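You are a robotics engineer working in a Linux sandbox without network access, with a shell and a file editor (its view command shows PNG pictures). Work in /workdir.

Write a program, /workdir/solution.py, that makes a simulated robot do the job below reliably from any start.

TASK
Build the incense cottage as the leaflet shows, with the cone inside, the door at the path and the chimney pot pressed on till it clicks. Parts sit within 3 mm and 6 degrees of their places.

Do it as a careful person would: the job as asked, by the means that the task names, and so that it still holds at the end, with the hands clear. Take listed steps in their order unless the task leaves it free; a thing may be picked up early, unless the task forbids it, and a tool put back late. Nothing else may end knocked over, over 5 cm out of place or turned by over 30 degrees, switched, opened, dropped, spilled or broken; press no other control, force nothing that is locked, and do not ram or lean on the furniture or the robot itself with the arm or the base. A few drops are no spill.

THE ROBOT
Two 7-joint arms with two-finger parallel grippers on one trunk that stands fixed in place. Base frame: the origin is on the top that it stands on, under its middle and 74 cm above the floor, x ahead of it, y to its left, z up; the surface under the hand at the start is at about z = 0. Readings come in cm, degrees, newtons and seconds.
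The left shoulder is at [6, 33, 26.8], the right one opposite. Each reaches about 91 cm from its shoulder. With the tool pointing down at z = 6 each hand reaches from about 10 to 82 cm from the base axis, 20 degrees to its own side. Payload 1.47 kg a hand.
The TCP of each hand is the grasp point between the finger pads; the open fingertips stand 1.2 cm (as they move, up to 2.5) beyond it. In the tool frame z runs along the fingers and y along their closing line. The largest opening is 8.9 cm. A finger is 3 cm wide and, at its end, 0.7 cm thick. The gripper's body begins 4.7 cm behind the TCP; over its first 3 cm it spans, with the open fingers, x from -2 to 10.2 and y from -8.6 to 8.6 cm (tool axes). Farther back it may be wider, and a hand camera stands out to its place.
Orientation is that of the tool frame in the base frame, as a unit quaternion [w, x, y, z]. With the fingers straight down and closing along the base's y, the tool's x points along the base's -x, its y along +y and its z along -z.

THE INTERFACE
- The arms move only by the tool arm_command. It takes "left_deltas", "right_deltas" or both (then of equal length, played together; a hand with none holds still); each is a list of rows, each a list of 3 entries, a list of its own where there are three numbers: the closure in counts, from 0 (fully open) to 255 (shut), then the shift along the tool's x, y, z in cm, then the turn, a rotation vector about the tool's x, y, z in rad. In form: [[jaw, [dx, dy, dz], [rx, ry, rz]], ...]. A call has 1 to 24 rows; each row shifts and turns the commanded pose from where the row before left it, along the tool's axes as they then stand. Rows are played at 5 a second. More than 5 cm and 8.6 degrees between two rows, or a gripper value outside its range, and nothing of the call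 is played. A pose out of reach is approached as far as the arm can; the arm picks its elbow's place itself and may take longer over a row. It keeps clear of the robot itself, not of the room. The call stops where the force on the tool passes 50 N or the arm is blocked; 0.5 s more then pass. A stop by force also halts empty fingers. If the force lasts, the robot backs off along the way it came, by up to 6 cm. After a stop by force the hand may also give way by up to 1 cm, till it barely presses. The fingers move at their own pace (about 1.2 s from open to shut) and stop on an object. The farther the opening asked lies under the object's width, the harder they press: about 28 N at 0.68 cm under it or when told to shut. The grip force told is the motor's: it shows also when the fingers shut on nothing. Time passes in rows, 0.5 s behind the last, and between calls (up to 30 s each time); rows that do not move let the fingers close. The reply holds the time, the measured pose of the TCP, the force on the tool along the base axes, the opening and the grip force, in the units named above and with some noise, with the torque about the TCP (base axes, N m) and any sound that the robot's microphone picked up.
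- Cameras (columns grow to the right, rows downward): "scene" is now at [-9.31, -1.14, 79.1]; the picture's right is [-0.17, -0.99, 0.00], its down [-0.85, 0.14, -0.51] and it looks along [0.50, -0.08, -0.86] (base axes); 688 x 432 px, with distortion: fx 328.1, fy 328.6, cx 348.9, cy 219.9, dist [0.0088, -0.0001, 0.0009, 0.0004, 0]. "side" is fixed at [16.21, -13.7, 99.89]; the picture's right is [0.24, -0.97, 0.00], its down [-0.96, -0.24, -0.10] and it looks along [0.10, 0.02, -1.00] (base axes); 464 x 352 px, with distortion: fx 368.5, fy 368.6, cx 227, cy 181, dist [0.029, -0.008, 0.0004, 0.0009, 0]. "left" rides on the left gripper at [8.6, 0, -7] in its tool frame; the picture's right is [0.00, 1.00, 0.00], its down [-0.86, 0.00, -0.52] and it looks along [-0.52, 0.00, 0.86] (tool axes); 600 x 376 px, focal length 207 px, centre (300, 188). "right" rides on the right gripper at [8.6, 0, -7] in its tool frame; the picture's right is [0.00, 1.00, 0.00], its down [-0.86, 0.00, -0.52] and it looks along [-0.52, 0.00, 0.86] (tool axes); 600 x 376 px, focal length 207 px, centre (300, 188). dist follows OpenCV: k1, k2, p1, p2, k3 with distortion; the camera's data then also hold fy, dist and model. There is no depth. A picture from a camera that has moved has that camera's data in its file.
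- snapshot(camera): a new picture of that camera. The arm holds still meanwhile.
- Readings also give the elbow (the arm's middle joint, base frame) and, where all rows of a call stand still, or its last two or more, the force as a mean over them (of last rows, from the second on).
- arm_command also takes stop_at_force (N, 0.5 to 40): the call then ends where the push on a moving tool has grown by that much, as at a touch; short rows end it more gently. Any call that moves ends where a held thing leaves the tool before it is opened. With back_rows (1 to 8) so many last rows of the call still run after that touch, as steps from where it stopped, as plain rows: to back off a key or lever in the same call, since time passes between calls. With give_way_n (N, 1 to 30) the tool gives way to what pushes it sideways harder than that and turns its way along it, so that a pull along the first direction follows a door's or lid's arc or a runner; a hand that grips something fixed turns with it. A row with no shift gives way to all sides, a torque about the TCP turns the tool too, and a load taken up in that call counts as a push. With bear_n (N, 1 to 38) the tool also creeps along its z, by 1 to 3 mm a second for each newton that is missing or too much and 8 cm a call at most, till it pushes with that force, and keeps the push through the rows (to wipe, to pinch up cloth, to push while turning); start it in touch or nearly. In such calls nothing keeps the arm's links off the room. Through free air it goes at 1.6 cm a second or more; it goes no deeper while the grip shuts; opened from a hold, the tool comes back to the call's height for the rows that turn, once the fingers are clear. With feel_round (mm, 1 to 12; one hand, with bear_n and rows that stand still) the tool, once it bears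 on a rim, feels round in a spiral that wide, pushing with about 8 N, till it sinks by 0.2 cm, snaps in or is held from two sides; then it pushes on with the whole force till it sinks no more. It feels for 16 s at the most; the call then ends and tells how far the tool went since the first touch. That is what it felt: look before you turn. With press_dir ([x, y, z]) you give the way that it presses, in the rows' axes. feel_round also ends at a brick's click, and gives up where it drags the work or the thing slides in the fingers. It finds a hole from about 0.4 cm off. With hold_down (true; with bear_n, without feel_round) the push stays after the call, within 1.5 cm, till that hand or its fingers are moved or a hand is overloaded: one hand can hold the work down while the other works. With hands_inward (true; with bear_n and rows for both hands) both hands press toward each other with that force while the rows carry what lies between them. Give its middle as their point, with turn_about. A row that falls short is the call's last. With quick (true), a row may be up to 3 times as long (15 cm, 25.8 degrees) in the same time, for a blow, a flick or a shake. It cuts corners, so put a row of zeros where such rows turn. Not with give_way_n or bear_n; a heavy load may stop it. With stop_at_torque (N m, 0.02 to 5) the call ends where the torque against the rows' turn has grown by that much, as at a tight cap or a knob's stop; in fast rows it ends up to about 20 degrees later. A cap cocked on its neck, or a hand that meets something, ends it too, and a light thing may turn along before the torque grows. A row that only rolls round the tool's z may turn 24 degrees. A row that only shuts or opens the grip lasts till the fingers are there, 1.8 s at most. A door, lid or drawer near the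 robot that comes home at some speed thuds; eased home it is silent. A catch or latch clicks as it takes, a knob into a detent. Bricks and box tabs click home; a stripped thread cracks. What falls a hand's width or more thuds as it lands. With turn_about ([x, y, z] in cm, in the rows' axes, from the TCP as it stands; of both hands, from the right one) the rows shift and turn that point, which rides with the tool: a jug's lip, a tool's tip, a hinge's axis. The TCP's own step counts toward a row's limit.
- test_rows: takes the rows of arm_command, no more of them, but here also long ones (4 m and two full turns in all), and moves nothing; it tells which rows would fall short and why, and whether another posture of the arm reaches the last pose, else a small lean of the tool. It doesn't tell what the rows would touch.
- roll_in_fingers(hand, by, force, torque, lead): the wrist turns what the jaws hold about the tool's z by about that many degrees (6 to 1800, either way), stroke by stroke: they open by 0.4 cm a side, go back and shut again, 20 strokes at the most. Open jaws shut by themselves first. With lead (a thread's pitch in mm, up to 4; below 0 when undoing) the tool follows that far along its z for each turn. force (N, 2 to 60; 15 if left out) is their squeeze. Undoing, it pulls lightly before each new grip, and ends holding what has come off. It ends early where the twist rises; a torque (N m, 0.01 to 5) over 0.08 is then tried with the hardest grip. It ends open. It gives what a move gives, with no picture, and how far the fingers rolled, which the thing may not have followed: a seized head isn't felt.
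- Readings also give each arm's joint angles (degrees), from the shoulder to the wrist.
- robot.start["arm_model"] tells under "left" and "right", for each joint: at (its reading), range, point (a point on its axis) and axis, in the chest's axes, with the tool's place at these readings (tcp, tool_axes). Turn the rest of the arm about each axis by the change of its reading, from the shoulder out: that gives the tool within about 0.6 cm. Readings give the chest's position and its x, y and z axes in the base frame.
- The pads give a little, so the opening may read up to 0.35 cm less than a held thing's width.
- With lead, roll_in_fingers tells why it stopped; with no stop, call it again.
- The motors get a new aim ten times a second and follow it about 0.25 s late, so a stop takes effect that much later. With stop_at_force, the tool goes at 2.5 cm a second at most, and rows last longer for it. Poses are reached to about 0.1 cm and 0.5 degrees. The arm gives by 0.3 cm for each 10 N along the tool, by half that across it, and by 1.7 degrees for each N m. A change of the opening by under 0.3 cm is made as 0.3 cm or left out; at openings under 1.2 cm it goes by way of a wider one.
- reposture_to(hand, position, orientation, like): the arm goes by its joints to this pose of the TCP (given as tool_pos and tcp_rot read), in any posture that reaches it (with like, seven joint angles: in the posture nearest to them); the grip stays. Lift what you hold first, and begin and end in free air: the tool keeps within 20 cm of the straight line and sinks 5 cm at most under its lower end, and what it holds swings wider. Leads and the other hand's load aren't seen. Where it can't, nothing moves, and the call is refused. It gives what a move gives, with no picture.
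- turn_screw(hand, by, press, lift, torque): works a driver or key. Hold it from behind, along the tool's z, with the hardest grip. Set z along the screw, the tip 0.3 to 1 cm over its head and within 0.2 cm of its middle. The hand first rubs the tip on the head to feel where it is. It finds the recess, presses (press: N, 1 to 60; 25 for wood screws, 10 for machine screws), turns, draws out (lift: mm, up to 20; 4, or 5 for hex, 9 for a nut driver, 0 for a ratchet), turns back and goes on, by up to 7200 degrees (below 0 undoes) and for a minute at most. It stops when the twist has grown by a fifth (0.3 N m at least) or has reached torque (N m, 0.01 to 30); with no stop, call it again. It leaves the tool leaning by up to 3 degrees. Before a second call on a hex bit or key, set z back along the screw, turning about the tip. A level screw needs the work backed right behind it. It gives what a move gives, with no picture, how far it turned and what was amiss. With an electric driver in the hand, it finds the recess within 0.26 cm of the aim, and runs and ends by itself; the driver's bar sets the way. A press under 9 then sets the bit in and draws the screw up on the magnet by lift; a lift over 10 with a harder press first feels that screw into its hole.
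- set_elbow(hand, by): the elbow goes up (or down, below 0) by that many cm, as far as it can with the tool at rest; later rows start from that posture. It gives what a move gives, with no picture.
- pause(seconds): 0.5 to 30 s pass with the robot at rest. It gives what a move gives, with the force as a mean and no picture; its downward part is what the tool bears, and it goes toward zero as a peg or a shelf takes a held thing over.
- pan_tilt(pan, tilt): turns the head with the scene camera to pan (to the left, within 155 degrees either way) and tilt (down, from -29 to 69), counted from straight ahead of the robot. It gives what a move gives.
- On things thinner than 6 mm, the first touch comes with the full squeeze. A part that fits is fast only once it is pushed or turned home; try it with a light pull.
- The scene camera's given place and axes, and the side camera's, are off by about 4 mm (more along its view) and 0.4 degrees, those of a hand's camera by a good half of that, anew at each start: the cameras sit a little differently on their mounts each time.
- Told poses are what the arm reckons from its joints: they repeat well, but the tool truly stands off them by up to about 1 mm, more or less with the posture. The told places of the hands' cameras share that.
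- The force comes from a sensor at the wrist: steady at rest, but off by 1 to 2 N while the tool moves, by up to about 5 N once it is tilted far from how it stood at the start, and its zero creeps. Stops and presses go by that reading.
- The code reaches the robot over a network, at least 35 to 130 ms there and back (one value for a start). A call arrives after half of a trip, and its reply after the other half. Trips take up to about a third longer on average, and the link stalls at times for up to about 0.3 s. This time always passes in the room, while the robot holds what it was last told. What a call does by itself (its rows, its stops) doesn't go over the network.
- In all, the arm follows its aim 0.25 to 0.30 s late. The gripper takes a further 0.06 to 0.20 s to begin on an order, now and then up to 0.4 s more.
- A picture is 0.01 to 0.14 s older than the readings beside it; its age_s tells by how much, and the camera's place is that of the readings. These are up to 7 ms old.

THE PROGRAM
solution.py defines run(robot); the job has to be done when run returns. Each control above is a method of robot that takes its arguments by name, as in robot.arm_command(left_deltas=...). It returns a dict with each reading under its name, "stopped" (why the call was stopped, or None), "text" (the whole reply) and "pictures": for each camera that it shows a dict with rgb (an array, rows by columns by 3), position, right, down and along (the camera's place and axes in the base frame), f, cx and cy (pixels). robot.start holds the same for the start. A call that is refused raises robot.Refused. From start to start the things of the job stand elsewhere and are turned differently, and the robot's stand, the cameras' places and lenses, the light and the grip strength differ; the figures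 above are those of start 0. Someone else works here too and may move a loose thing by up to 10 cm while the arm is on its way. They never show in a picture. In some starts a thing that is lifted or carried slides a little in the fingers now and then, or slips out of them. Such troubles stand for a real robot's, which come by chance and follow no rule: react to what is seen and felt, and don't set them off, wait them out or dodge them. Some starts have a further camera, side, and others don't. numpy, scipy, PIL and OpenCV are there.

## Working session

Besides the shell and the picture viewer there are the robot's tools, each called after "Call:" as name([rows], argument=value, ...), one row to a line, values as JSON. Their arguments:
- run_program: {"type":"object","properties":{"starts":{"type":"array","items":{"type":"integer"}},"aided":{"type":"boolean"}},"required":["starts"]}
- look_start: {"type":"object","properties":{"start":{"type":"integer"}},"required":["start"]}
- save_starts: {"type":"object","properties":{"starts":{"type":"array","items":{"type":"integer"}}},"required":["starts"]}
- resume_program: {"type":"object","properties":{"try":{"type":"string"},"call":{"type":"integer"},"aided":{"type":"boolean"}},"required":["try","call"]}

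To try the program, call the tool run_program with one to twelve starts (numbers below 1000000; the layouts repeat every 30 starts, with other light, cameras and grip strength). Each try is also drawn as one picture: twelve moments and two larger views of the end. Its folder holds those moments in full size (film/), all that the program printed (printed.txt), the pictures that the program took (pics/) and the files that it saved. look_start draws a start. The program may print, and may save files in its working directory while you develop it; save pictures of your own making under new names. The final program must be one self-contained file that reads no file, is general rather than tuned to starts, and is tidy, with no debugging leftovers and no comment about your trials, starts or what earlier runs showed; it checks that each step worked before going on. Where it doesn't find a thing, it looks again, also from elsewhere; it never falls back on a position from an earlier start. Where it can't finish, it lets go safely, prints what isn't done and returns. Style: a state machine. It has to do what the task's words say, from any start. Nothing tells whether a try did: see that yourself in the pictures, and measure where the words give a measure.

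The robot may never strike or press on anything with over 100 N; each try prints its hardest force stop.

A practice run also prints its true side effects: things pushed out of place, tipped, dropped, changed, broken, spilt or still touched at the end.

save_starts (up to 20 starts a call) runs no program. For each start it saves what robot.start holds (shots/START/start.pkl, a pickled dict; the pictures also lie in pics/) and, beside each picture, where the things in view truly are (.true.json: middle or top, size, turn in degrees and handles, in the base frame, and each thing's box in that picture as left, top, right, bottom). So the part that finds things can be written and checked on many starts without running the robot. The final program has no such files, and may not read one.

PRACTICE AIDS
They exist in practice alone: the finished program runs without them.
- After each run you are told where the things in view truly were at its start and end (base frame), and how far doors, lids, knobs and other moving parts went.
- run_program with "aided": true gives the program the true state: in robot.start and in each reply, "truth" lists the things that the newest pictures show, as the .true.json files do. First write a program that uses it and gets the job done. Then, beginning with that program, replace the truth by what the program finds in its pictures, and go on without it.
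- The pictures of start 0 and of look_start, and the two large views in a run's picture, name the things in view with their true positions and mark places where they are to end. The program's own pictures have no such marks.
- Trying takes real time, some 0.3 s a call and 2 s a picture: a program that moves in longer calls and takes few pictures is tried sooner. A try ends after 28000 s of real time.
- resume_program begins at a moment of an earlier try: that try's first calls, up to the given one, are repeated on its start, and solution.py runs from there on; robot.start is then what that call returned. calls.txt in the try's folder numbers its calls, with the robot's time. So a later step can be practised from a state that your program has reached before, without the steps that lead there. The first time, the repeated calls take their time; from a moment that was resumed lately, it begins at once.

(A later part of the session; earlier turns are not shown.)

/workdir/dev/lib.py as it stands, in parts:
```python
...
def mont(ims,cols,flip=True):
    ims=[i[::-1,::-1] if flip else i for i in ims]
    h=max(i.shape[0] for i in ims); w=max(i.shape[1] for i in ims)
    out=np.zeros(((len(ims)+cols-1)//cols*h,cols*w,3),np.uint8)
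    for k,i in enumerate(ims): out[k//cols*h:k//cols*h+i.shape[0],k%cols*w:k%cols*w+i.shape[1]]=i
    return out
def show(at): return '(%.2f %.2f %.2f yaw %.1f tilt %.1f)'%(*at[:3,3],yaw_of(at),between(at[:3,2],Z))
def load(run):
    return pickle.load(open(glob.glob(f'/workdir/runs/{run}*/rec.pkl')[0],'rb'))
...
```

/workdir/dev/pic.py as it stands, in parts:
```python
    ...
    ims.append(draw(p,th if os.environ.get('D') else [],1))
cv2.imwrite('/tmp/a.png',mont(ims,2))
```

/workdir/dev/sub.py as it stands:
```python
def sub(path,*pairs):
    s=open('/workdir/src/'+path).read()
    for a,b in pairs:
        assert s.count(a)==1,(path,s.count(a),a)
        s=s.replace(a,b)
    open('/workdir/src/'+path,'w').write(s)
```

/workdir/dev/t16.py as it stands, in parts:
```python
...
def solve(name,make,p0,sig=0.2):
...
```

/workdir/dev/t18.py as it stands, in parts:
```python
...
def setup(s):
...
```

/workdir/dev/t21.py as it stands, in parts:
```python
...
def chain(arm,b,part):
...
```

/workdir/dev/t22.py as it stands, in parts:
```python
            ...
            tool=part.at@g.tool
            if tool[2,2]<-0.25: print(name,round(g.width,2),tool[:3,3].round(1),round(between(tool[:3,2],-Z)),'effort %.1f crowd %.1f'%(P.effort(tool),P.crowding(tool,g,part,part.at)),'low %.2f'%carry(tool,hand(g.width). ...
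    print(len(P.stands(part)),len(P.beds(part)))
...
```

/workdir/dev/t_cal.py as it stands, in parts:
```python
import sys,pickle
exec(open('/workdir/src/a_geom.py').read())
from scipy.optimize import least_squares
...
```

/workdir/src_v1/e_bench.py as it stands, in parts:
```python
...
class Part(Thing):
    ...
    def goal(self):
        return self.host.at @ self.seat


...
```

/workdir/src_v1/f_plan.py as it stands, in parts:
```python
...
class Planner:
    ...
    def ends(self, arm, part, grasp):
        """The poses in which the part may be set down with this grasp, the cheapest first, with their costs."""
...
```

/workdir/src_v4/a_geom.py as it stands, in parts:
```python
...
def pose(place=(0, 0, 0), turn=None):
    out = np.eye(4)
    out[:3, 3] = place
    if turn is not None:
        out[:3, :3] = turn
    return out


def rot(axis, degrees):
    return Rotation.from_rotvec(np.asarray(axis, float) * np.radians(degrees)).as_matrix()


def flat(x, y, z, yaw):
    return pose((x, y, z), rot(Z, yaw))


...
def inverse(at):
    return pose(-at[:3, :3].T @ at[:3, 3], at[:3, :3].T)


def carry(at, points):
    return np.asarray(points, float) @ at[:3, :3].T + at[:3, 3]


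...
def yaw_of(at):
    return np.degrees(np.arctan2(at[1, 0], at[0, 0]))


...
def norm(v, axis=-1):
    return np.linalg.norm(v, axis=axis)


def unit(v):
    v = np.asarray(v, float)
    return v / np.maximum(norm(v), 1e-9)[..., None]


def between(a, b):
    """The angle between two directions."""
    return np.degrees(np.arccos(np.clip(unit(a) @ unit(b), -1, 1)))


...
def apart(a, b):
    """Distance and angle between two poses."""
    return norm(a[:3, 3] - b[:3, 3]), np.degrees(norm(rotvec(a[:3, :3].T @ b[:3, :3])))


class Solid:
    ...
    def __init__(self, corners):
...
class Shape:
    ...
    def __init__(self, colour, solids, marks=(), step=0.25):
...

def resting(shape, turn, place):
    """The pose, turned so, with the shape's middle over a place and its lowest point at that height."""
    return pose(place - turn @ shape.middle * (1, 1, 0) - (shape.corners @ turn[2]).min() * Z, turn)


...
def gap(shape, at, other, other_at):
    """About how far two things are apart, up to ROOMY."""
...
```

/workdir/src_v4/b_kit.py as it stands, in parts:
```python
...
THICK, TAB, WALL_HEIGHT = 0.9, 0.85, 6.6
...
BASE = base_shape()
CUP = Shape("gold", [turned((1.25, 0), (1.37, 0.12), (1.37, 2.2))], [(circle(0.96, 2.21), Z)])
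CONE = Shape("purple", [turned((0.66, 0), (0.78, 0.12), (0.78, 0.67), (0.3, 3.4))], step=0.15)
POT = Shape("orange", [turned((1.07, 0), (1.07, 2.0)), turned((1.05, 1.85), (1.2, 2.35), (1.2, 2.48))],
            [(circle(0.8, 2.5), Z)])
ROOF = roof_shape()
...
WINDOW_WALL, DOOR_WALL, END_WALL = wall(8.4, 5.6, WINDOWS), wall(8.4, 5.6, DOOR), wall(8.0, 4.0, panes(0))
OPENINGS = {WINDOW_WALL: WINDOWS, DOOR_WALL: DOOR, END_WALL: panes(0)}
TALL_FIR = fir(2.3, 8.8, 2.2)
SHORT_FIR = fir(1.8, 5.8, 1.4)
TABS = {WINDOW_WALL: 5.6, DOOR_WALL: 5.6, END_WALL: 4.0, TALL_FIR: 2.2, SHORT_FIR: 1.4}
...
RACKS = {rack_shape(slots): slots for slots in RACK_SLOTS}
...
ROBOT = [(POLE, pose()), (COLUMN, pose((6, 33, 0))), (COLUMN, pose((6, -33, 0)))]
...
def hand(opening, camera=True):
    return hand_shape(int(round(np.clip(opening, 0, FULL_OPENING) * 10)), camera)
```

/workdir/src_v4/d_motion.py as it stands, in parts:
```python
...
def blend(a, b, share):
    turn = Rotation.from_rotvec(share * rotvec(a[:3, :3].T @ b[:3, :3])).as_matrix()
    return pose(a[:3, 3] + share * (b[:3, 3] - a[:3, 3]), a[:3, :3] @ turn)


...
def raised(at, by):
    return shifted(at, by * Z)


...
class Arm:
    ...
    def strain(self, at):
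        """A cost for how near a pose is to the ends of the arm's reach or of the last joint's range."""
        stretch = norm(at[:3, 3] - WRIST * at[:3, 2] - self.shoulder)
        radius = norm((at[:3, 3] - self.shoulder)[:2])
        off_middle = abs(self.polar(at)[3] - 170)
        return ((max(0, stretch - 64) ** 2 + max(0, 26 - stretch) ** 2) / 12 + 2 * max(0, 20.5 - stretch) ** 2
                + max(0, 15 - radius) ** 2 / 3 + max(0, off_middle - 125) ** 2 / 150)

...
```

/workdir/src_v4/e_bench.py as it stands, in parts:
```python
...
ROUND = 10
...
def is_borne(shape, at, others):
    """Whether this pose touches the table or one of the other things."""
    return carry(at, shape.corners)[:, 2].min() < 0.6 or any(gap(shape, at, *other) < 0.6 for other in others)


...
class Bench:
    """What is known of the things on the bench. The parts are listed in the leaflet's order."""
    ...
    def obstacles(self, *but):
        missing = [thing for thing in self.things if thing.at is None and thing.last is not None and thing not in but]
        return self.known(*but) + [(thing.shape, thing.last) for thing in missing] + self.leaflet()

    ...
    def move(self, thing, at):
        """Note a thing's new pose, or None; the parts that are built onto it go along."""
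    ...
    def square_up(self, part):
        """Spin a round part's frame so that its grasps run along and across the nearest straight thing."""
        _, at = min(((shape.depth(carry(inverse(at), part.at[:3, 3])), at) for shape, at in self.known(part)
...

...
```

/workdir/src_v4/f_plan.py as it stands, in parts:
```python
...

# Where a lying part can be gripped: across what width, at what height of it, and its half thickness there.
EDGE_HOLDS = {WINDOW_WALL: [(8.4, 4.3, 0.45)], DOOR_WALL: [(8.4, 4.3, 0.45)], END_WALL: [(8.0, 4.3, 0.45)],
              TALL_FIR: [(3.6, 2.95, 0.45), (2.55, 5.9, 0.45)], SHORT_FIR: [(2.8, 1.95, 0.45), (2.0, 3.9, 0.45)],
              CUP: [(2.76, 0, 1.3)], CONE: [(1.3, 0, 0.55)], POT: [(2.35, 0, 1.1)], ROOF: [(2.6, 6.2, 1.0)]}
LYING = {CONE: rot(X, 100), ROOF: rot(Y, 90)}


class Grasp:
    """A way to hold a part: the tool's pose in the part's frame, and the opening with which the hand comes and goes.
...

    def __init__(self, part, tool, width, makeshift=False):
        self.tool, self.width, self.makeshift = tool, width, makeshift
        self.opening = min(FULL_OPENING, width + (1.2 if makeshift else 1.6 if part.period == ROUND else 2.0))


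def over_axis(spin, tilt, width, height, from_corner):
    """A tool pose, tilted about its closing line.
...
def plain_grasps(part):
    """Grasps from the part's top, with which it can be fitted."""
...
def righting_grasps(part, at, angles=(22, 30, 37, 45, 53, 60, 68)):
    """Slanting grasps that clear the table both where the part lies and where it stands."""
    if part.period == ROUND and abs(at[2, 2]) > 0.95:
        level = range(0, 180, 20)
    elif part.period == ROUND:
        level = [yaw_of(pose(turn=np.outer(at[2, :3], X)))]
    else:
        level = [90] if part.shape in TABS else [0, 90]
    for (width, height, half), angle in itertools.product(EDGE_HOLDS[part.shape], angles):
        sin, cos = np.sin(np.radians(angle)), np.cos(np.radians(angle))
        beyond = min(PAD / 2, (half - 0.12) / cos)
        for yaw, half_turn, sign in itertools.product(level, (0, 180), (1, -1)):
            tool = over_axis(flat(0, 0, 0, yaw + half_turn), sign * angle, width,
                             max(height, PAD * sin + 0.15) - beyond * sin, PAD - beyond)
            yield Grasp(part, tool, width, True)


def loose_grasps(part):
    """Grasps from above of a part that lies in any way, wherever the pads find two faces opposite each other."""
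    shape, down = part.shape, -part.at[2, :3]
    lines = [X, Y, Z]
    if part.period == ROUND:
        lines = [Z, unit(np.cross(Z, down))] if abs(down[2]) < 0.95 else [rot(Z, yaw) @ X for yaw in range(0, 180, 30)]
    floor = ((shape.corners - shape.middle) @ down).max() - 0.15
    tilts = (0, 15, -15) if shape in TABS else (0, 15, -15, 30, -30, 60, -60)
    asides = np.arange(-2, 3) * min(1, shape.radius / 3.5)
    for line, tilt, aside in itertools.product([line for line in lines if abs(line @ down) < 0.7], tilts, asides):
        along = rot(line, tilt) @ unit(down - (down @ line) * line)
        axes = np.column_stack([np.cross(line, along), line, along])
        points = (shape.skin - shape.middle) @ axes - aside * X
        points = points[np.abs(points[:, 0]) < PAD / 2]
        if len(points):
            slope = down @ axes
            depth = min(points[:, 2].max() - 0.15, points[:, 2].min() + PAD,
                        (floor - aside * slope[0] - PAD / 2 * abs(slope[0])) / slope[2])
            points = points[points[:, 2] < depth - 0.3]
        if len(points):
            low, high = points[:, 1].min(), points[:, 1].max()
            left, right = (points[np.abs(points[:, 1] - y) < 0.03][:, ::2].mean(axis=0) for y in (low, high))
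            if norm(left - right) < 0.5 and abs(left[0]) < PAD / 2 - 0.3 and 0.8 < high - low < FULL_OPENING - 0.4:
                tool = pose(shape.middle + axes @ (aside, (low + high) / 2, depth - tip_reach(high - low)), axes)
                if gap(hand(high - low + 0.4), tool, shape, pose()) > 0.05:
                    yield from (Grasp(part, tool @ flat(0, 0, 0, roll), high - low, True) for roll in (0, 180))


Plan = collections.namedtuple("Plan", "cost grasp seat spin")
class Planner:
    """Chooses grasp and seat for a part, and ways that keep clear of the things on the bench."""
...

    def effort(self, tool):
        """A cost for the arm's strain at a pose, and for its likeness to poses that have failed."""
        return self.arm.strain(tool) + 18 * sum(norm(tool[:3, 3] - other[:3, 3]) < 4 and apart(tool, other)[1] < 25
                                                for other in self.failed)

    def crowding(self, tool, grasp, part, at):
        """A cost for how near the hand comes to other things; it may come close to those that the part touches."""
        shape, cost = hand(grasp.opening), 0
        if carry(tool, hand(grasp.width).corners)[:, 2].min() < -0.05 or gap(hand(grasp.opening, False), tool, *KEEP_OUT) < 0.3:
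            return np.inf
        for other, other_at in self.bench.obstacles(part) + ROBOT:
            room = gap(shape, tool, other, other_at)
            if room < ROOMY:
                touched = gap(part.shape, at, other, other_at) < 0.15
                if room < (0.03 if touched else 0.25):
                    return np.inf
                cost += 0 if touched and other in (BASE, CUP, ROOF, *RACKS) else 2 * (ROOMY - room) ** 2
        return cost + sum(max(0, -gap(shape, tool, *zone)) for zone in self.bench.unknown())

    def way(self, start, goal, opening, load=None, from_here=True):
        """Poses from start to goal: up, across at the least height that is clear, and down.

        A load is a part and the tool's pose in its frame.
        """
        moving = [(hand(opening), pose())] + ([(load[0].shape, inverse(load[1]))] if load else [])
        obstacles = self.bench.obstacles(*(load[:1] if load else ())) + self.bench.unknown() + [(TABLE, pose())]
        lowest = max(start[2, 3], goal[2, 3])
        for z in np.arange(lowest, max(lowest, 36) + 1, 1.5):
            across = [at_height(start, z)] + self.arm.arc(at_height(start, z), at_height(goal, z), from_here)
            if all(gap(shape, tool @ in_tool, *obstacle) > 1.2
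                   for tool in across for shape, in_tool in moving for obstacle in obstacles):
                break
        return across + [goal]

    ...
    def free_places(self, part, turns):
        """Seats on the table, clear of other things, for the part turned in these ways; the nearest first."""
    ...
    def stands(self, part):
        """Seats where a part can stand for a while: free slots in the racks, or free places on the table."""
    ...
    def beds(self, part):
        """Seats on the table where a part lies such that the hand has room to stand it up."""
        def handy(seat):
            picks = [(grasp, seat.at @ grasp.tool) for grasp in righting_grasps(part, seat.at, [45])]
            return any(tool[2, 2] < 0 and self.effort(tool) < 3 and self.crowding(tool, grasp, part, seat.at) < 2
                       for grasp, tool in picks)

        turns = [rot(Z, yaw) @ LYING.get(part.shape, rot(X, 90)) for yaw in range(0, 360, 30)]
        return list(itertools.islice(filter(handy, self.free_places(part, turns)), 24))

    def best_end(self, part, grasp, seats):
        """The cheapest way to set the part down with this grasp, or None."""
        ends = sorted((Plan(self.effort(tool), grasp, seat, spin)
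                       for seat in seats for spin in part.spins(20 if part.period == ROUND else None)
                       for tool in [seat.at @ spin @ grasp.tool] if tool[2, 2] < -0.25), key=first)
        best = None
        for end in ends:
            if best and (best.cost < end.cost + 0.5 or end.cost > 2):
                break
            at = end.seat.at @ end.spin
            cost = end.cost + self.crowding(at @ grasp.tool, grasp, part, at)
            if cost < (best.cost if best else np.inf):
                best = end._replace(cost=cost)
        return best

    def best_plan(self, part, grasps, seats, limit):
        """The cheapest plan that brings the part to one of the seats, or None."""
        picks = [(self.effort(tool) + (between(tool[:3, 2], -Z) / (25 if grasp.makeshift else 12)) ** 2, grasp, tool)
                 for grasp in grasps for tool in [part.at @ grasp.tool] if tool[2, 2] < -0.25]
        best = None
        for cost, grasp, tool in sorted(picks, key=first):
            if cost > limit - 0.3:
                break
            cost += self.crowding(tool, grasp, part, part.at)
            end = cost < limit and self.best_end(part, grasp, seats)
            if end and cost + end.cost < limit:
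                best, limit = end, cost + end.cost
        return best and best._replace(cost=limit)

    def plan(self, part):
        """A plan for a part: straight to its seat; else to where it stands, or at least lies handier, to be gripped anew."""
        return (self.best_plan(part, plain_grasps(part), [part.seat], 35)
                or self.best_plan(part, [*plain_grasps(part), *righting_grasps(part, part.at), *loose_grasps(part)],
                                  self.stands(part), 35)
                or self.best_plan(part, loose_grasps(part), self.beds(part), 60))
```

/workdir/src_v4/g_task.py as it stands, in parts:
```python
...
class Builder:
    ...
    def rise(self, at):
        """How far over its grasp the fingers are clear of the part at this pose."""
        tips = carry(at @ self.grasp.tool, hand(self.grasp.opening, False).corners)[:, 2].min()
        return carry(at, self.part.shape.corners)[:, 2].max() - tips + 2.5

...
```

```bash
cd /workdir && cat > dev/fall.py <<'E'
# fall.py seeds : sample how dropped parts come to rest, with my own models; saves dev/falls.pkl
exec(open('/workdir/dev/t18.py').read().split("if __name__")[0])
import mujoco
def quat(R): x,y,z,w=Rotation.from_matrix(R).as_quat(); return '%f %f %f %f'%(w,x,y,z)
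def simulate(shape,at,others,vel,spin,mu):
    meshes,bodies=[],[]
    def geoms(sh,dens):
        out=''
        for so in sh.solids:
            n='m%d'%len(meshes); meshes.append('<mesh name="%s" vertex="%s"/>'%(n,' '.join('%f'%v for v in (so.corners/100).ravel())))
            out+='<geom type="mesh" mesh="%s" density="%d"/>'%(n,dens)
        return out
    bodies.append('<body pos="%f %f %f" quat="%s"><freejoint/>%s</body>'%(*at[:3,3]/100,quat(at[:3,:3]),geoms(shape,1200)))
    for sh,o in others: bodies.append('<body pos="%f %f %f" quat="%s">%s</body>'%(*o[:3,3]/100,quat(o[:3,:3]),geoms(sh,1000)))
    xml='<mujoco><option timestep="0.001" cone="elliptic"><flag multiccd="enable"/></option><default><geom friction="%f 0.002 0.0002" condim="6" solref="0.004 1"/></default><asset>%s</asset><worldbody><geom type="plane" size="2 2 1"/>%s</worldbody></mujoco>'%(mu,''.join(meshes),''.join(bodies))
    m=mujoco.MjModel.from_xml_string(xml); d=mujoco.MjData(m); d.qvel[:3]=vel/100; d.qvel[3:]=spin
    mujoco.mj_step(m,d,3000); w,x,y,z=d.qpos[3:7]
    return pose(d.qpos[:3]*100,Rotation.from_quat([x,y,z,w]).as_matrix())
def staged(s,k):
    arm,b=setup(s)
    if any(t.at is None for t in b.things) or not b.leaflet_foot: return None
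    for p in b.parts[:k]: p.placed=True; b.move(p,p.seat.at)
    return arm,b,b.parts[k]
def sample(seed):
    rng=np.random.default_rng(seed); s=int(rng.integers(30)); k=int(rng.integers(10)); x=staged(s,k)
    if not x: return None
    arm,b,part=x; P=Planner(b,arm)
    if part.period==ROUND: b.square_up(part)
    p=P.plan(part)
    if p is None or p.seat is not part.seat: return None
    g=p.grasp.tool; start=raised(part.at@g,1.5); way=[start]+P.way(start,p.seat.at@p.seat.entry[0]@p.spin@g,p.grasp.width,(part,g),False)
    fine=[blend(a,c,t) for a,c in zip(way,way[1:]) for n in [max(1,int(max(apart(a,c)[0]/3,apart(a,c)[1]/8)+1))] for t in np.arange(n)/n]
    i=min(len(fine)-2,int(rng.integers(2,7)) if rng.random()<.6 else int(rng.integers(2,len(fine)+1)))
    at=fine[i]@inverse(g); vel=(fine[i+1][:3,3]-fine[i][:3,3])*5*rng.uniform(.3,1)
    return s,k,simulate(part.shape,at,b.obstacles(part)+ROBOT,vel+rng.normal(0,2,3),rng.normal(0,1.5,3),rng.uniform(.4,.9))
if __name__=='__main__':
    F={seed:x for seed in eval(sys.argv[1]) for x in [sample(seed)] if x}
    pickle.dump(F,open('/workdir/dev/falls.pkl','wb'))
    C=collections.defaultdict(collections.Counter)
    for s,k,at in F.values():
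        sh=Bench().parts[k].shape if 0 else None
        C[k][int(round(between(at[:3,2],Z)/15)*15)]+=1
    for k in sorted(C): print(k,sorted(C[k].items()))
E
time python3 dev/fall.py "range(900)"
```

```text
0 [(0, 40), (45, 1), (90, 8)]
1 [(0, 5), (45, 1), (105, 26)]
2 [(0, 10), (15, 2), (30, 5), (45, 3), (60, 8), (75, 4), (90, 26), (105, 1), (120, 1), (180, 1)]
3 [(0, 4), (15, 2), (30, 5), (45, 7), (60, 1), (90, 19), (105, 1), (120, 3)]
4 [(0, 2), (30, 2), (60, 1), (90, 26), (105, 13), (120, 1)]
5 [(0, 5), (30, 1), (45, 1), (60, 1), (75, 1), (90, 31), (105, 7), (180, 1)]
6 [(0, 41), (15, 13), (30, 3), (45, 2), (60, 1), (120, 6), (135, 2)]
7 [(0, 8), (90, 32), (180, 6)]
8 [(0, 18), (60, 2), (75, 2), (90, 18), (105, 7), (120, 4)]
9 [(0, 4), (30, 1), (45, 1), (60, 1), (90, 24), (105, 30), (120, 2)]
real	1m13.836s
user	1m8.796s
sys	0m1.698s
```

```bash
cd /workdir && cat > dev/t23.py <<'E'
# t23.py [seeds] [v] : coverage of recovery planning for the simulated falls
exec(open('/workdir/dev/fall.py').read().split("if __name__=='__main__':\n    F=")[0])
exec("def chain"+open('/workdir/dev/t21.py').read().split("def chain")[1].split("if __name__")[0])
F=pickle.load(open('/workdir/dev/falls.pkl','rb'))
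def one(seed):
    s,k,at=F[seed]; arm,b,part=staged(s,k); part.at=at; t0=time.time()
    m=carry(at,part.shape.middle).round(1); tl=round(between(at[:3,2],Z))
    near=[t.name for t in b.things if t is not part and gap(part.shape,at,t.shape,t.at)<0.15]
    out=chain(arm,b,part)
    return seed,s,part.name,m,tl,near,out,'%.0fs'%(time.time()-t0)
if __name__=='__main__':
    import multiprocessing
    C=collections.defaultdict(collections.Counter)
    with multiprocessing.Pool(2) as pool:
        for r in pool.imap(one,[s for s in F if len(sys.argv)<2 or s in eval(sys.argv[1])]):
            C[r[2]][r[6][-1],len(r[6])]+=1
            if r[6][-1]!='seat' or len(sys.argv)>2: print(*r)
    for k in C: print(k,dict(C[k]))
E
time OMP_NUM_THREADS=1 timeout 570 python3 dev/t23.py "range(500)"
```

```text
4 21 tall fir [54.6  5.7  0.4] 90 [] ['NONE'] 1s
6 13 door wall [22.2  7.7  3.7] 180 [] ['NONE'] 1s
7 28 roof [48.8 -9.3  3.2] 142 ['base'] ['NONE'] 1s
8 21 outer end wall [ 28.5 -33.4   2.6] 91 ['base', 'rack', 'short fir'] ['NONE'] 1s
31 16 tall fir [23.4 -6.1  3.8] 97 ['base', 'rack'] ['NONE'] 1s
63 13 door wall [31.3 -8.6  6.2] 90 ['base', 'inner end wall'] ['NONE'] 1s
66 28 tall fir [ 50.3 -11.    1.5] 101 [] ['NONE'] 1s
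72 28 short fir [ 27.9 -28.9   2. ] 118 ['rack'] ['NONE'] 0s
78 21 inner end wall [ 43.1 -34.5   1.7] 110 ['rack'] ['NONE'] 1s
98 10 tall fir [ 47.7 -18.3   1.5] 101 [] ['NONE'] 0s
103 16 outer end wall [ 34.3 -31.3   4. ] 90 ['rack', 'inner end wall'] ['NONE'] 0s
105 8 roof [ 39.4 -13.3   3.2] 142 ['base'] ['NONE'] 0s
107 3 roof [44.8 -7.6  2.6] 122 [] ['NONE'] 1s
118 11 tall fir [50.  -3.6  1.5] 101 [] ['NONE'] 1s
131 13 roof [47.8 -7.1  2.6] 122 ['base'] ['NONE'] 1s
132 25 incense cone [ 20.5 -24.9   0.6] 100 [] ['NONE'] 1s
146 26 short fir [ 29.4 -23.3   3.5] 98 ['base', 'rack'] ['NONE'] 1s
163 13 short fir [ 28.3 -23.9   3.4] 100 ['base', 'rack'] ['NONE'] 1s
172 10 incense cone [ 15.3 -13.6   0.6] 100 [] ['NONE'] 1s
193 18 door wall [24.7  3.   1.7] 109 ['base', 'rack'] ['NONE'] 1s
229 16 short fir [ 25.2 -30.9   1.2] 98 ['rack'] ['NONE'] 0s
249 21 tall fir [ 35.6 -28.5   2.9] 90 ['base', 'short fir'] ['NONE'] 0s
260 28 tall fir [39.6  2.6  2.5] 118 ['rack'] ['NONE'] 1s
266 11 two-window wall [44.5  2.7  1.6] 81 ['rack'] ['NONE'] 1s
275 6 tall fir [ 37.2 -23.5   3.6] 105 ['base', 'rack'] ['NONE'] 0s
278 15 roof [51.  -9.6  2.6] 122 [] ['NONE'] 1s
310 4 door wall [28.8 -8.1  3.4] 99 ['base', 'burner cup', 'outer end wall'] ['NONE'] 1s
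311 10 incense cone [ 11.3 -13.3   0.6] 100 [] ['NONE'] 1s
312 0 door wall [33.1 -0.4  4.2] 90 [] ['NONE'] 1s
314 13 tall fir [48.7 -9.5  1.5] 101 [] ['NONE'] 1s
316 0 tall fir [55.2 11.2  1.4] 100 ['rack'] ['NONE'] 0s
331 3 outer end wall [ 40.2 -24.8   3. ] 90 ['base', 'inner end wall'] ['NONE'] 1s
334 18 inner end wall [ 42.8 -27.8   1.8] 112 ['rack'] ['NONE'] 1s
336 11 tall fir [41.7  4.2  1.7] 105 ['rack'] ['NONE'] 1s
370 10 short fir [ 28.7 -37.4   0.4] 90 [] ['NONE'] 0s
371 28 outer end wall [ 45.6 -20.9   2.2] 119 ['base'] ['NONE'] 1s
375 8 tall fir [22.6 -3.3  2.1] 111 ['base'] ['NONE'] 1s
380 16 two-window wall [17.6 -7.8  1.7] 90 ['base', 'rack'] ['NONE'] 0s
395 13 burner cup [31.9  1.   2.8] 49 ['base', 'rack'] ['NONE'] 1s
398 27 short fir [ 26.2 -24.6   1.9] 117 ['rack'] ['NONE'] 0s
399 28 roof [53.  -9.2  2.6] 122 [] ['NONE'] 1s
405 10 short fir [ 28.4 -41.7   1.7] 112 ['rack'] ['NONE'] 0s
411 6 incense cone [29.3 -6.3  3. ] 100 ['base'] ['NONE'] 1s
438 27 short fir [ 26.5 -24.2   1.2] 99 ['rack'] ['NONE'] 0s
449 25 short fir [ 19.7 -32.6   1.6] 111 ['rack'] ['NONE'] 0s
464 4 door wall [29.5  5.2  1.5] 107 ['rack'] ['NONE'] 1s
471 8 outer end wall [ 27.  -28.9   2.4] 96 ['rack', 'short fir'] ['NONE'] 1s
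477 18 short fir [ 32.2 -26.2   2.5] 71 ['rack'] ['NONE'] 1s
478 6 inner end wall [ 31.9 -27.4   2.3] 96 ['rack'] ['NONE'] 1s
479 21 two-window wall [46.  -7.6  2.3] 67 ['roof'] ['NONE'] 1s
485 27 door wall [33.   5.   2.1] 95 ['rack'] ['NONE'] 1s
486 10 short fir [ 34.7 -36.1   3.3] 101 ['base', 'rack'] ['NONE'] 1s
roof {('seat', 1): 33, ('NONE', 1): 6}
two-window wall {('seat', 2): 16, ('seat', 1): 4, ('seat', 3): 6, ('NONE', 1): 3}
tall fir {('NONE', 1): 12, ('seat', 2): 20, ('seat', 3): 6, ('seat', 1): 3}
door wall {('NONE', 1): 7, ('seat', 3): 8, ('seat', 1): 4, ('seat', 2): 5}
outer end wall {('NONE', 1): 5, ('seat', 2): 16, ('seat', 1): 5, ('seat', 3): 2}
short fir {('seat', 2): 8, ('seat', 1): 13, ('NONE', 1): 11, ('seat', 3): 1}
incense cone {('seat', 2): 2, ('seat', 3): 7, ('seat', 1): 3, ('NONE', 1): 4}
inner end wall {('seat', 3): 6, ('NONE', 1): 3, ('seat', 2): 18}
burner cup {('seat', 1): 14, ('seat', 2): 3, ('seat', 3): 1, ('NONE', 1): 1}
chimney pot {('seat', 2): 10, ('seat', 3): 12, ('seat', 1): 3}
real	1m6.045s
user	2m6.420s
sys	0m0.266s
```

```bash
cd /workdir && cat dev/sub.py && cat > dev/t24.py <<'E'
# t24.py seeds : oblique sketches of simulated falls
exec(open('/workdir/dev/t23.py').read().split("if __name__=='__main__':\n    import multi")[0])
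def sketch(seed,size=300,span=30):
    s,k,at=F[seed]; arm,b,part=staged(s,k); part.at=at; c=carry(at,part.shape.middle)
    R=rot(X,-25)@rot(Z,90); im=np.full((size,size,3),60,np.uint8); faces=[]
    for sh,o in b.obstacles()+ROBOT:
        col=np.array((60,60,255) if o is at else (90,150,200) if sh in RACKS else (130,130,130) if sh is BASE else (230,230,230))
        for so in sh.solids:
            for f in so.facets:
                w=carry(o,f); n=unit(np.cross(w[1]-w[0],w[2]-w[0])); faces.append((w,col*(.55+.45*abs(n@unit((.3,.2,1))))))
    zb=np.full((size,size),-1e9); yy,xx=np.mgrid[:size,:size]
    for w,col in faces:
        p=(w-c)@R.T; q=np.column_stack([p[:,0],-p[:,1]])*size/span+size/2
        m=np.zeros((size,size),np.uint8); cv2.fillConvexPoly(m,np.int32(np.clip(q,-1e4,1e4)*8),1,shift=3)
        A=np.column_stack([q,np.ones(3)])
        if not m.any() or abs(np.linalg.det(A))<1e-3: continue
        a=np.linalg.solve(A,p[:,2]); z=np.clip(a[0]*xx+a[1]*yy+a[2],p[:,2].min(),p[:,2].max()); u=(m>0)&(z>zb); zb[u]=z[u]; im[u]=col
    cv2.putText(im,'%d %s'%(seed,c.round().astype(int)),(3,14),0,.5,(0,255,255)); return im
cv2.imwrite('/tmp/a.png',mont([sketch(s) for s in eval(sys.argv[1])],5,False))
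E
python3 dev/t24.py "[4,6,8,31,63,66,72,78,98,103,118,132,146,163,172,193,229,249,260,266]"
```

```text
def sub(path,*pairs):
    s=open('/workdir/src/'+path).read()
    for a,b in pairs:
        assert s.count(a)==1,(path,s.count(a),a)
        s=s.replace(a,b)
    open('/workdir/src/'+path,'w').write(s)
```

View /tmp/a.png

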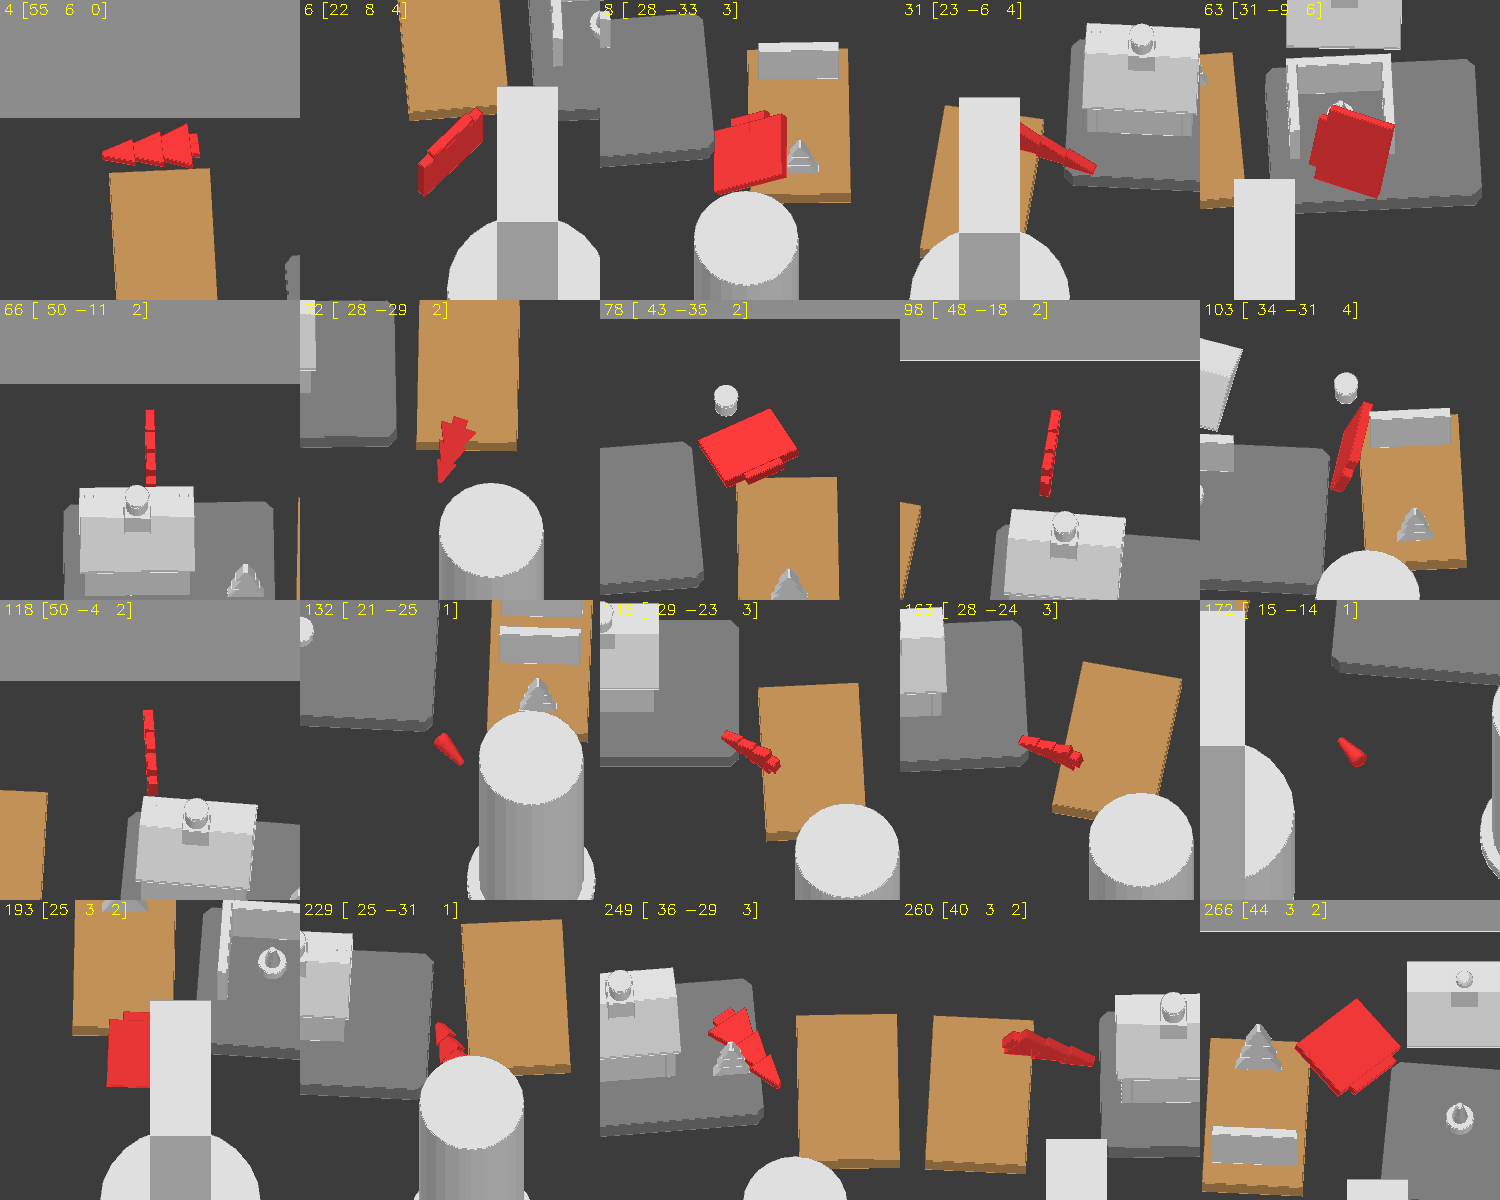

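```bash
cd /workdir && cat > /tmp/e7.py <<'E'
exec(open('/workdir/dev/sub.py').read())
sub('f_plan.py',
('''# Where a lying part can be gripped: across what width, at what height of it, and its half thickness there.
EDGE_HOLDS = {WINDOW_WALL: [(8.4, 4.3, 0.45)], DOOR_WALL: [(8.4, 4.3, 0.45)], END_WALL: [(8.0, 4.3, 0.45)],
              TALL_FIR: [(3.6, 2.95, 0.45), (2.55, 5.9, 0.45)], SHORT_FIR: [(2.8, 1.95, 0.45), (2.0, 3.9, 0.45)],
              CUP: [(2.76, 0, 1.3)], CONE: [(1.3, 0, 0.55)], POT: [(2.35, 0, 1.1)], ROOF: [(2.6, 6.2, 1.0)]}
LYING = {CONE: rot(X, 100), ROOF: rot(Y, 90)}
''','''# Where a lying part can be gripped: the grip's yaw, its width, its height on the part, and the half thickness there.
HOLDS = {WINDOW_WALL: [(90, 8.4, 4.3, 0.45), (0, THICK, 5.0, 4.2)], DOOR_WALL: [(90, 8.4, 4.3, 0.45), (0, THICK, 5.0, 4.2)],
         END_WALL: [(90, 8.0, 4.3, 0.45), (0, THICK, 5.0, 4.0)],
         TALL_FIR: [(90, 3.6, 2.95, 0.45), (90, 2.55, 5.9, 0.45), (0, THICK, 3.5, 1.2)],
         SHORT_FIR: [(90, 2.8, 1.95, 0.45), (90, 2.0, 3.9, 0.45), (0, THICK, 2.3, 1.0)],
         CUP: [(0, 2.76, 0, 1.3)], CONE: [(0, 1.3, 0, 0.55)], POT: [(0, 2.35, 0, 1.1)],
         ROOF: [(0, 2.6, 6.2, 1.0), (90, 2.6, 6.2, 1.0)]}

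# How the parts can lie on the table.
LYING = {CUP: [rot(X, 90)], CONE: [rot(X, 100)], POT: [rot(X, 90)], ROOF: [rot(Y, 90), rot(X, 122)],
         **{shape: [rot(X, 90), rot(Y, 90 if shape in OPENINGS else 101)] for shape in TABS}}
'''),
('''    def __init__(self, part, tool, width, makeshift=False):
        self.tool, self.width, self.makeshift = tool, width, makeshift
''','''    def __init__(self, part, tool, width, makeshift=False, cost=0):
        self.tool, self.width, self.makeshift, self.cost = tool, width, makeshift, cost
'''),
('''    if part.period == ROUND and abs(at[2, 2]) > 0.95:
        level = range(0, 180, 20)
    elif part.period == ROUND:
        level = [yaw_of(pose(turn=np.outer(at[2, :3], X)))]
    else:
        level = [90] if part.shape in TABS else [0, 90]
    for (width, height, half), angle in itertools.product(EDGE_HOLDS[part.shape], angles):
''','''    spins = [0]
    if part.period == ROUND:
        spins = range(0, 180, 20) if abs(at[2, 2]) > 0.95 else [yaw_of(pose(turn=np.outer(at[2, :3], X)))]
    for (yaw, width, height, half), angle in itertools.product(HOLDS[part.shape], angles):
'''),
('''        for yaw, half_turn, sign in itertools.product(level, (0, 180), (1, -1)):
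            tool = over_axis(flat(0, 0, 0, yaw + half_turn), sign * angle, width,
''','''        for spin, half_turn, sign in itertools.product(spins, (0, 180), (1, -1)):
            tool = over_axis(flat(0, 0, 0, yaw + spin + half_turn), sign * angle, width,
'''),
('''    floor = ((shape.corners - shape.middle) @ down).max() - 0.15
    tilts = (0, 15, -15) if shape in TABS else (0, 15, -15, 30, -30, 60, -60)
    asides = np.arange(-2, 3) * min(1, shape.radius / 3.5)
    for line, tilt, aside in itertools.product([line for line in lines if abs(line @ down) < 0.7], tilts, asides):
        along = rot(line, tilt) @ unit(down - (down @ line) * line)
        axes = np.column_stack([np.cross(line, along), line, along])
''','''    floor = ((shape.corners - shape.middle) @ down).max() - 0.15
    ways = [(line, along) for line in lines if abs(line @ down) < 0.75
            for along in [rot(line, tilt) @ unit(down - (down @ line) * line) for tilt in range(-60, 61, 15)]
            + [axis for axis in (X, Y, Z, -X, -Y, -Z) if abs(axis @ line) < 1e-6 and axis @ down > 0.7]]
    for (line, along), aside in itertools.product(ways, np.arange(-4, 5) * min(1, shape.radius / 4)):
        axes = np.column_stack([np.cross(line, along), line, along])
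'''),
('''                    yield from (Grasp(part, tool @ flat(0, 0, 0, roll), high - low, True) for roll in (0, 180))
''','''                    yield from (Grasp(part, tool @ flat(0, 0, 0, roll), high - low, True, 0.5 + 0.2 * aside ** 2)
                                for roll in (0, 180))
'''),
('''    def effort(self, tool):
        """A cost for the arm's strain at a pose, and for its likeness to poses that have failed."""
        return self.arm.strain(tool) + 18 * sum(norm(tool[:3, 3] - other[:3, 3]) < 4 and apart(tool, other)[1] < 25
                                                for other in self.failed)
''','''    def effort(self, tool, grasp):
        """A cost for the tool's tilt, for the arm's strain, and for the likeness to poses that have failed."""
        alike = sum(norm(tool[:3, 3] - other[:3, 3]) < 4 and apart(tool, other)[1] < 25 for other in self.failed)
        return (between(tool[:3, 2], -Z) / (30 if grasp.makeshift else 17)) ** 2 + self.arm.strain(tool) + 18 * alike
'''),
('''            picks = [(grasp, seat.at @ grasp.tool) for grasp in righting_grasps(part, seat.at, [45])]
            return any(tool[2, 2] < 0 and self.effort(tool) < 3 and self.crowding(tool, grasp, part, seat.at) < 2
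                       for grasp, tool in picks)

        turns = [rot(Z, yaw) @ LYING.get(part.shape, rot(X, 90)) for yaw in range(0, 360, 30)]
        return list(itertools.islice(filter(handy, self.free_places(part, turns)), 24))
''','''            picks = [(grasp, seat.at @ grasp.tool) for grasp in righting_grasps(part, seat.at, [45, 60])]
            return any(tool[2, 2] < -0.45 and self.effort(tool, grasp) < 6 and self.crowding(tool, grasp, part, seat.at) < 2
                       for grasp, tool in picks)

        return [seat for lying in LYING[part.shape] for turns in [[rot(Z, yaw) @ lying for yaw in range(0, 360, 30)]]
                for seat in itertools.islice(filter(handy, self.free_places(part, turns)), 24)]
'''),
('''        ends = sorted((Plan(self.effort(tool), grasp, seat, spin)''','''        ends = sorted((Plan(self.effort(tool, grasp), grasp, seat, spin)'''),
('''            if best and (best.cost < end.cost + 0.5 or end.cost > 2):
                break
            at = end.seat.at @ end.spin
            cost = end.cost + self.crowding(at @ grasp.tool, grasp, part, at)
''','''            if best and (best.cost < end.cost + 0.5 or end.cost > ends[0].cost + 2):
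                break
            at = end.seat.at @ end.spin
            drop = 0 if at[2, 2] > 0.9 else np.clip(0.1 - lowest(hand(grasp.width), at @ grasp.tool), 0, 1)
            cost = end.cost + 3 * drop + self.crowding(raised(at, drop) @ grasp.tool, grasp, part, raised(at, drop))
'''),
('''        picks = [(self.effort(tool) + (between(tool[:3, 2], -Z) / (25 if grasp.makeshift else 12)) ** 2, grasp, tool)
''','''        picks = [(grasp.cost + self.effort(tool, grasp), grasp, tool)
'''),
('''        if carry(tool, hand(grasp.width).corners)[:, 2].min() < -0.05 or''','''        if lowest(hand(grasp.width), tool) < -0.05 or'''),
('''        lowest = max(start[2, 3], goal[2, 3])
        for z in np.arange(lowest, max(lowest, 36) + 1, 1.5):''','''        least = max(start[2, 3], goal[2, 3])
        for z in np.arange(least, max(least, 36) + 1, 1.5):'''),
('''        return (self.best_plan(part, plain_grasps(part), [part.seat], 35)
                or self.best_plan(part, [*plain_grasps(part), *righting_grasps(part, part.at), *loose_grasps(part)],
                                  self.stands(part), 35)
                or self.best_plan(part, loose_grasps(part), self.beds(part), 60))
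''','''        plan = self.best_plan(part, plain_grasps(part), [part.seat], 35)
        if plan:
            return plan
        grasps = [*plain_grasps(part), *righting_grasps(part, part.at), *loose_grasps(part)]
        return self.best_plan(part, grasps, self.stands(part), 35) or self.best_plan(part, grasps, self.beds(part), 60)
'''))
sub('a_geom.py',('''def resting(shape, turn, place):''','''def lowest(shape, at):
    return (shape.corners @ at[2, :3]).min() + at[2, 3]


def resting(shape, turn, place):'''),
('''    return pose(place - turn @ shape.middle * (1, 1, 0) - (shape.corners @ turn[2]).min() * Z, turn)''',
 '''    return pose(place - turn @ shape.middle * (1, 1, 0) - lowest(shape, pose(turn=turn)) * Z, turn)'''))
sub('e_bench.py',('carry(at, shape.corners)[:, 2].min() < 0.6','lowest(shape, at) < 0.6'))
sub('g_task.py',('''        tips = carry(at @ self.grasp.tool, hand(self.grasp.opening, False).corners)[:, 2].min()
''','''        tips = lowest(hand(self.grasp.opening, False), at @ self.grasp.tool)
'''))
E
python3 /tmp/e7.py; sed -i 's/P.effort(tool)/P.effort(tool,g)/' dev/t22.py; python3 dev/t22.py 036_start53 48 | tail -2;  time OMP_NUM_THREADS=1 timeout 570 python3 dev/t23.py "range(500)"
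```

```text
2 48
['table-bed(3 21°>0°)', 'rack(13 30°>60°)', 'seat']
4 21 tall fir [54.6  5.7  0.4] 90 [] ['NONE'] 2s
25 15 incense cone [28.4  2.1  0.6] 100 [] ['table-bed(5 15°>15°)', 'table-bed(1 0°>6°)', 'table-bed(1 0°>6°)', 'table-bed(1 0°>6°)', 'table-bed(1 0°>6°)', 'LOOP'] 5s
36 11 incense cone [32.8  1.7  0.6] 100 [] ['table-bed(5 0°>6°)', 'table-bed(1 0°>5°)', 'table-bed(1 0°>5°)', 'table-bed(1 0°>5°)', 'table-bed(1 0°>5°)', 'LOOP'] 4s
229 16 short fir [ 25.2 -30.9   1.2] 98 ['rack'] ['NONE'] 2s
249 21 tall fir [ 35.6 -28.5   2.9] 90 ['base', 'short fir'] ['NONE'] 1s
316 0 tall fir [55.2 11.2  1.4] 100 ['rack'] ['NONE'] 1s
366 0 incense cone [ 27.9 -11.5   3. ] 100 ['base'] ['table-bed(1 0°>6°)', 'table-bed(1 0°>3°)', 'table-bed(1 0°>3°)', 'table-bed(1 0°>3°)', 'table-bed(1 0°>3°)', 'LOOP'] 4s
370 10 short fir [ 28.7 -37.4   0.4] 90 [] ['NONE'] 1s
380 16 two-window wall [17.6 -7.8  1.7] 90 ['base', 'rack'] ['NONE'] 1s
395 13 burner cup [31.9  1.   2.8] 49 ['base', 'rack'] ['NONE'] 1s
411 6 incense cone [29.3 -6.3  3. ] 100 ['base'] ['NONE'] 1s
438 27 short fir [ 26.5 -24.2   1.2] 99 ['rack'] ['NONE'] 1s
454 11 incense cone [33.3  1.9  0.6] 100 [] ['table-bed(17 0°>0°)', 'table-bed(1 0°>5°)', 'table-bed(1 0°>5°)', 'table-bed(1 0°>5°)', 'table-bed(1 0°>5°)', 'LOOP'] 4s
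479 21 two-window wall [46.  -7.6  2.3] 67 ['roof'] ['table-bed(2 9°>22°)', 'table-bed(1 22°>22°)', 'table-bed(1 22°>22°)', 'table-bed(1 22°>22°)', 'table-bed(1 22°>22°)', 'LOOP'] 5s
roof {('seat', 1): 33, ('seat', 3): 6}
two-window wall {('seat', 2): 17, ('seat', 1): 4, ('seat', 3): 6, ('NONE', 1): 1, ('LOOP', 6): 1}
tall fir {('NONE', 1): 3, ('seat', 3): 13, ('seat', 2): 22, ('seat', 1): 3}
door wall {('seat', 3): 11, ('seat', 2): 9, ('seat', 1): 4}
outer end wall {('seat', 3): 5, ('seat', 2): 18, ('seat', 1): 5}
short fir {('seat', 2): 10, ('seat', 1): 13, ('seat', 3): 7, ('NONE', 1): 3}
incense cone {('seat', 2): 2, ('LOOP', 6): 4, ('seat', 1): 3, ('seat', 3): 3, ('seat', 5): 1, ('seat', 4): 2, ('NONE', 1): 1}
inner end wall {('seat', 3): 9, ('seat', 2): 18}
burner cup {('seat', 1): 14, ('seat', 2): 3, ('seat', 3): 1, ('NONE', 1): 1}
chimney pot {('seat', 2): 11, ('seat', 3): 11, ('seat', 1): 3}
real	2m32.884s
user	4m52.764s
sys	0m0.321s
```

```bash
cd /workdir && cat > dev/t25.py <<'E'
# t25.py seed steps : details of the options after some steps of a simulated fall
exec(open('/workdir/dev/t23.py').read().split("if __name__=='__main__':\n    import multi")[0])
s,k,at=F[int(sys.argv[1])]; arm,b,part=staged(s,k); part.at=at; P=Planner(b,arm)
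for _ in range(int(sys.argv[2])):
    if part.period==ROUND: b.square_up(part)
    p=P.plan(part); part.at=p.seat.at@p.spin
if part.period==ROUND: b.square_up(part)
print(part.name,show(part.at),part.at[:3,2].round(2)); S=P.stands(part); print(len(S),'stands',[x.at[:2,3].round() for x in S[:12]])
for name,gs in (('plain',plain_grasps(part)),('righting',righting_grasps(part,part.at)),('loose',loose_grasps(part))):
    for g in gs:
        tool=part.at@g.tool
        if tool[2,2]<-0.25:
            c=P.crowding(tool,g,part,part.at)
            if c<99 or name=='righting':
                e=P.best_end(part,g,S) if c<99 else None
                if name!='loose' or e or len(sys.argv)>3: print(name,round(g.width,2),round(between(g.tool[:3,2],-Z)),round(between(tool[:3,2],-Z)),'effort %.1f crowd %.1f'%(P.effort(tool,g),c),'low %.2f'%lowest(hand(g.width),tool),'end',e and round(e.cost,1),'%.2f'%lowest(hand(g.width),g.tool))
E
python3 dev/t25.py 25 2;python3 dev/t25.py 479 2
```

```text
incense cone (22.55 0.84 0.89 yaw -119.0 tilt 100.0) [ 0.85 -0.49 -0.17]
12 stands [array([24.,  0.]), array([21.,  0.]), array([21.,  3.]), array([24., -3.]), array([21., -3.]), array([18.,  0.]), array([18.,  3.]), array([21.,  6.]), array([18., -3.]), array([18.,  6.]), array([24., -6.]), array([21., -6.])]
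righting 1.3 30 70 effort 5.4 crowd inf low -5.66 end None 0.12
righting 1.3 30 70 effort 5.8 crowd inf low -0.59 end None 0.12
righting 1.3 37 63 effort 4.4 crowd inf low -4.31 end None 0.12
righting 1.3 37 63 effort 4.7 crowd inf low 0.08 end None 0.12
righting 1.3 45 55 effort 3.4 crowd inf low -2.68 end None 0.11
righting 1.3 45 55 effort 3.5 crowd inf low 0.03 end None -0.42
righting 1.3 53 47 effort 2.5 crowd inf low -0.99 end None 0.11
righting 1.3 53 47 effort 2.5 crowd 2.9 low -0.02 end None -2.17
righting 1.3 60 40 effort 1.8 crowd inf low -0.05 end None 0.11
righting 1.3 60 40 effort 1.8 crowd 1.0 low -0.05 end None -3.66
righting 1.3 68 32 effort 1.1 crowd inf low -0.07 end None -0.18
righting 1.3 68 32 effort 1.1 crowd inf low -0.07 end None -5.29
two-window wall (32.88 -0.80 0.45 yaw 90.0 tilt 90.0) [-1.  0.  0.]
1 stands [array([44.,  4.])]
righting 8.4 22 68 effort 5.1 crowd inf low -0.62 end None 3.16
righting 8.4 22 68 effort 5.1 crowd inf low -5.73 end None 3.16
righting 8.4 30 60 effort 4.0 crowd inf low 0.08 end None 2.78
righting 8.4 30 60 effort 4.0 crowd inf low -4.23 end None 2.78
righting 8.4 37 53 effort 3.1 crowd inf low 0.08 end None 2.46
righting 8.4 37 53 effort 3.1 crowd inf low -2.85 end None 2.46
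righting 8.4 45 45 effort 2.2 crowd inf low 0.08 end None 0.84
righting 8.4 45 45 effort 2.2 crowd inf low -1.22 end None 2.14
righting 8.4 53 37 effort 1.5 crowd 0.1 low 0.09 end None -1.07
righting 8.4 53 37 effort 1.5 crowd 0.1 low 0.09 end None 1.86
righting 8.4 60 30 effort 1.0 crowd 0.0 low 0.09 end None -2.65
righting 8.4 60 30 effort 1.0 crowd 0.0 low 0.09 end None 1.66
righting 8.4 68 22 effort 0.5 crowd 0.0 low 0.10 end None -4.33
righting 8.4 68 22 effort 0.5 crowd 0.0 low 0.10 end None 0.78
```

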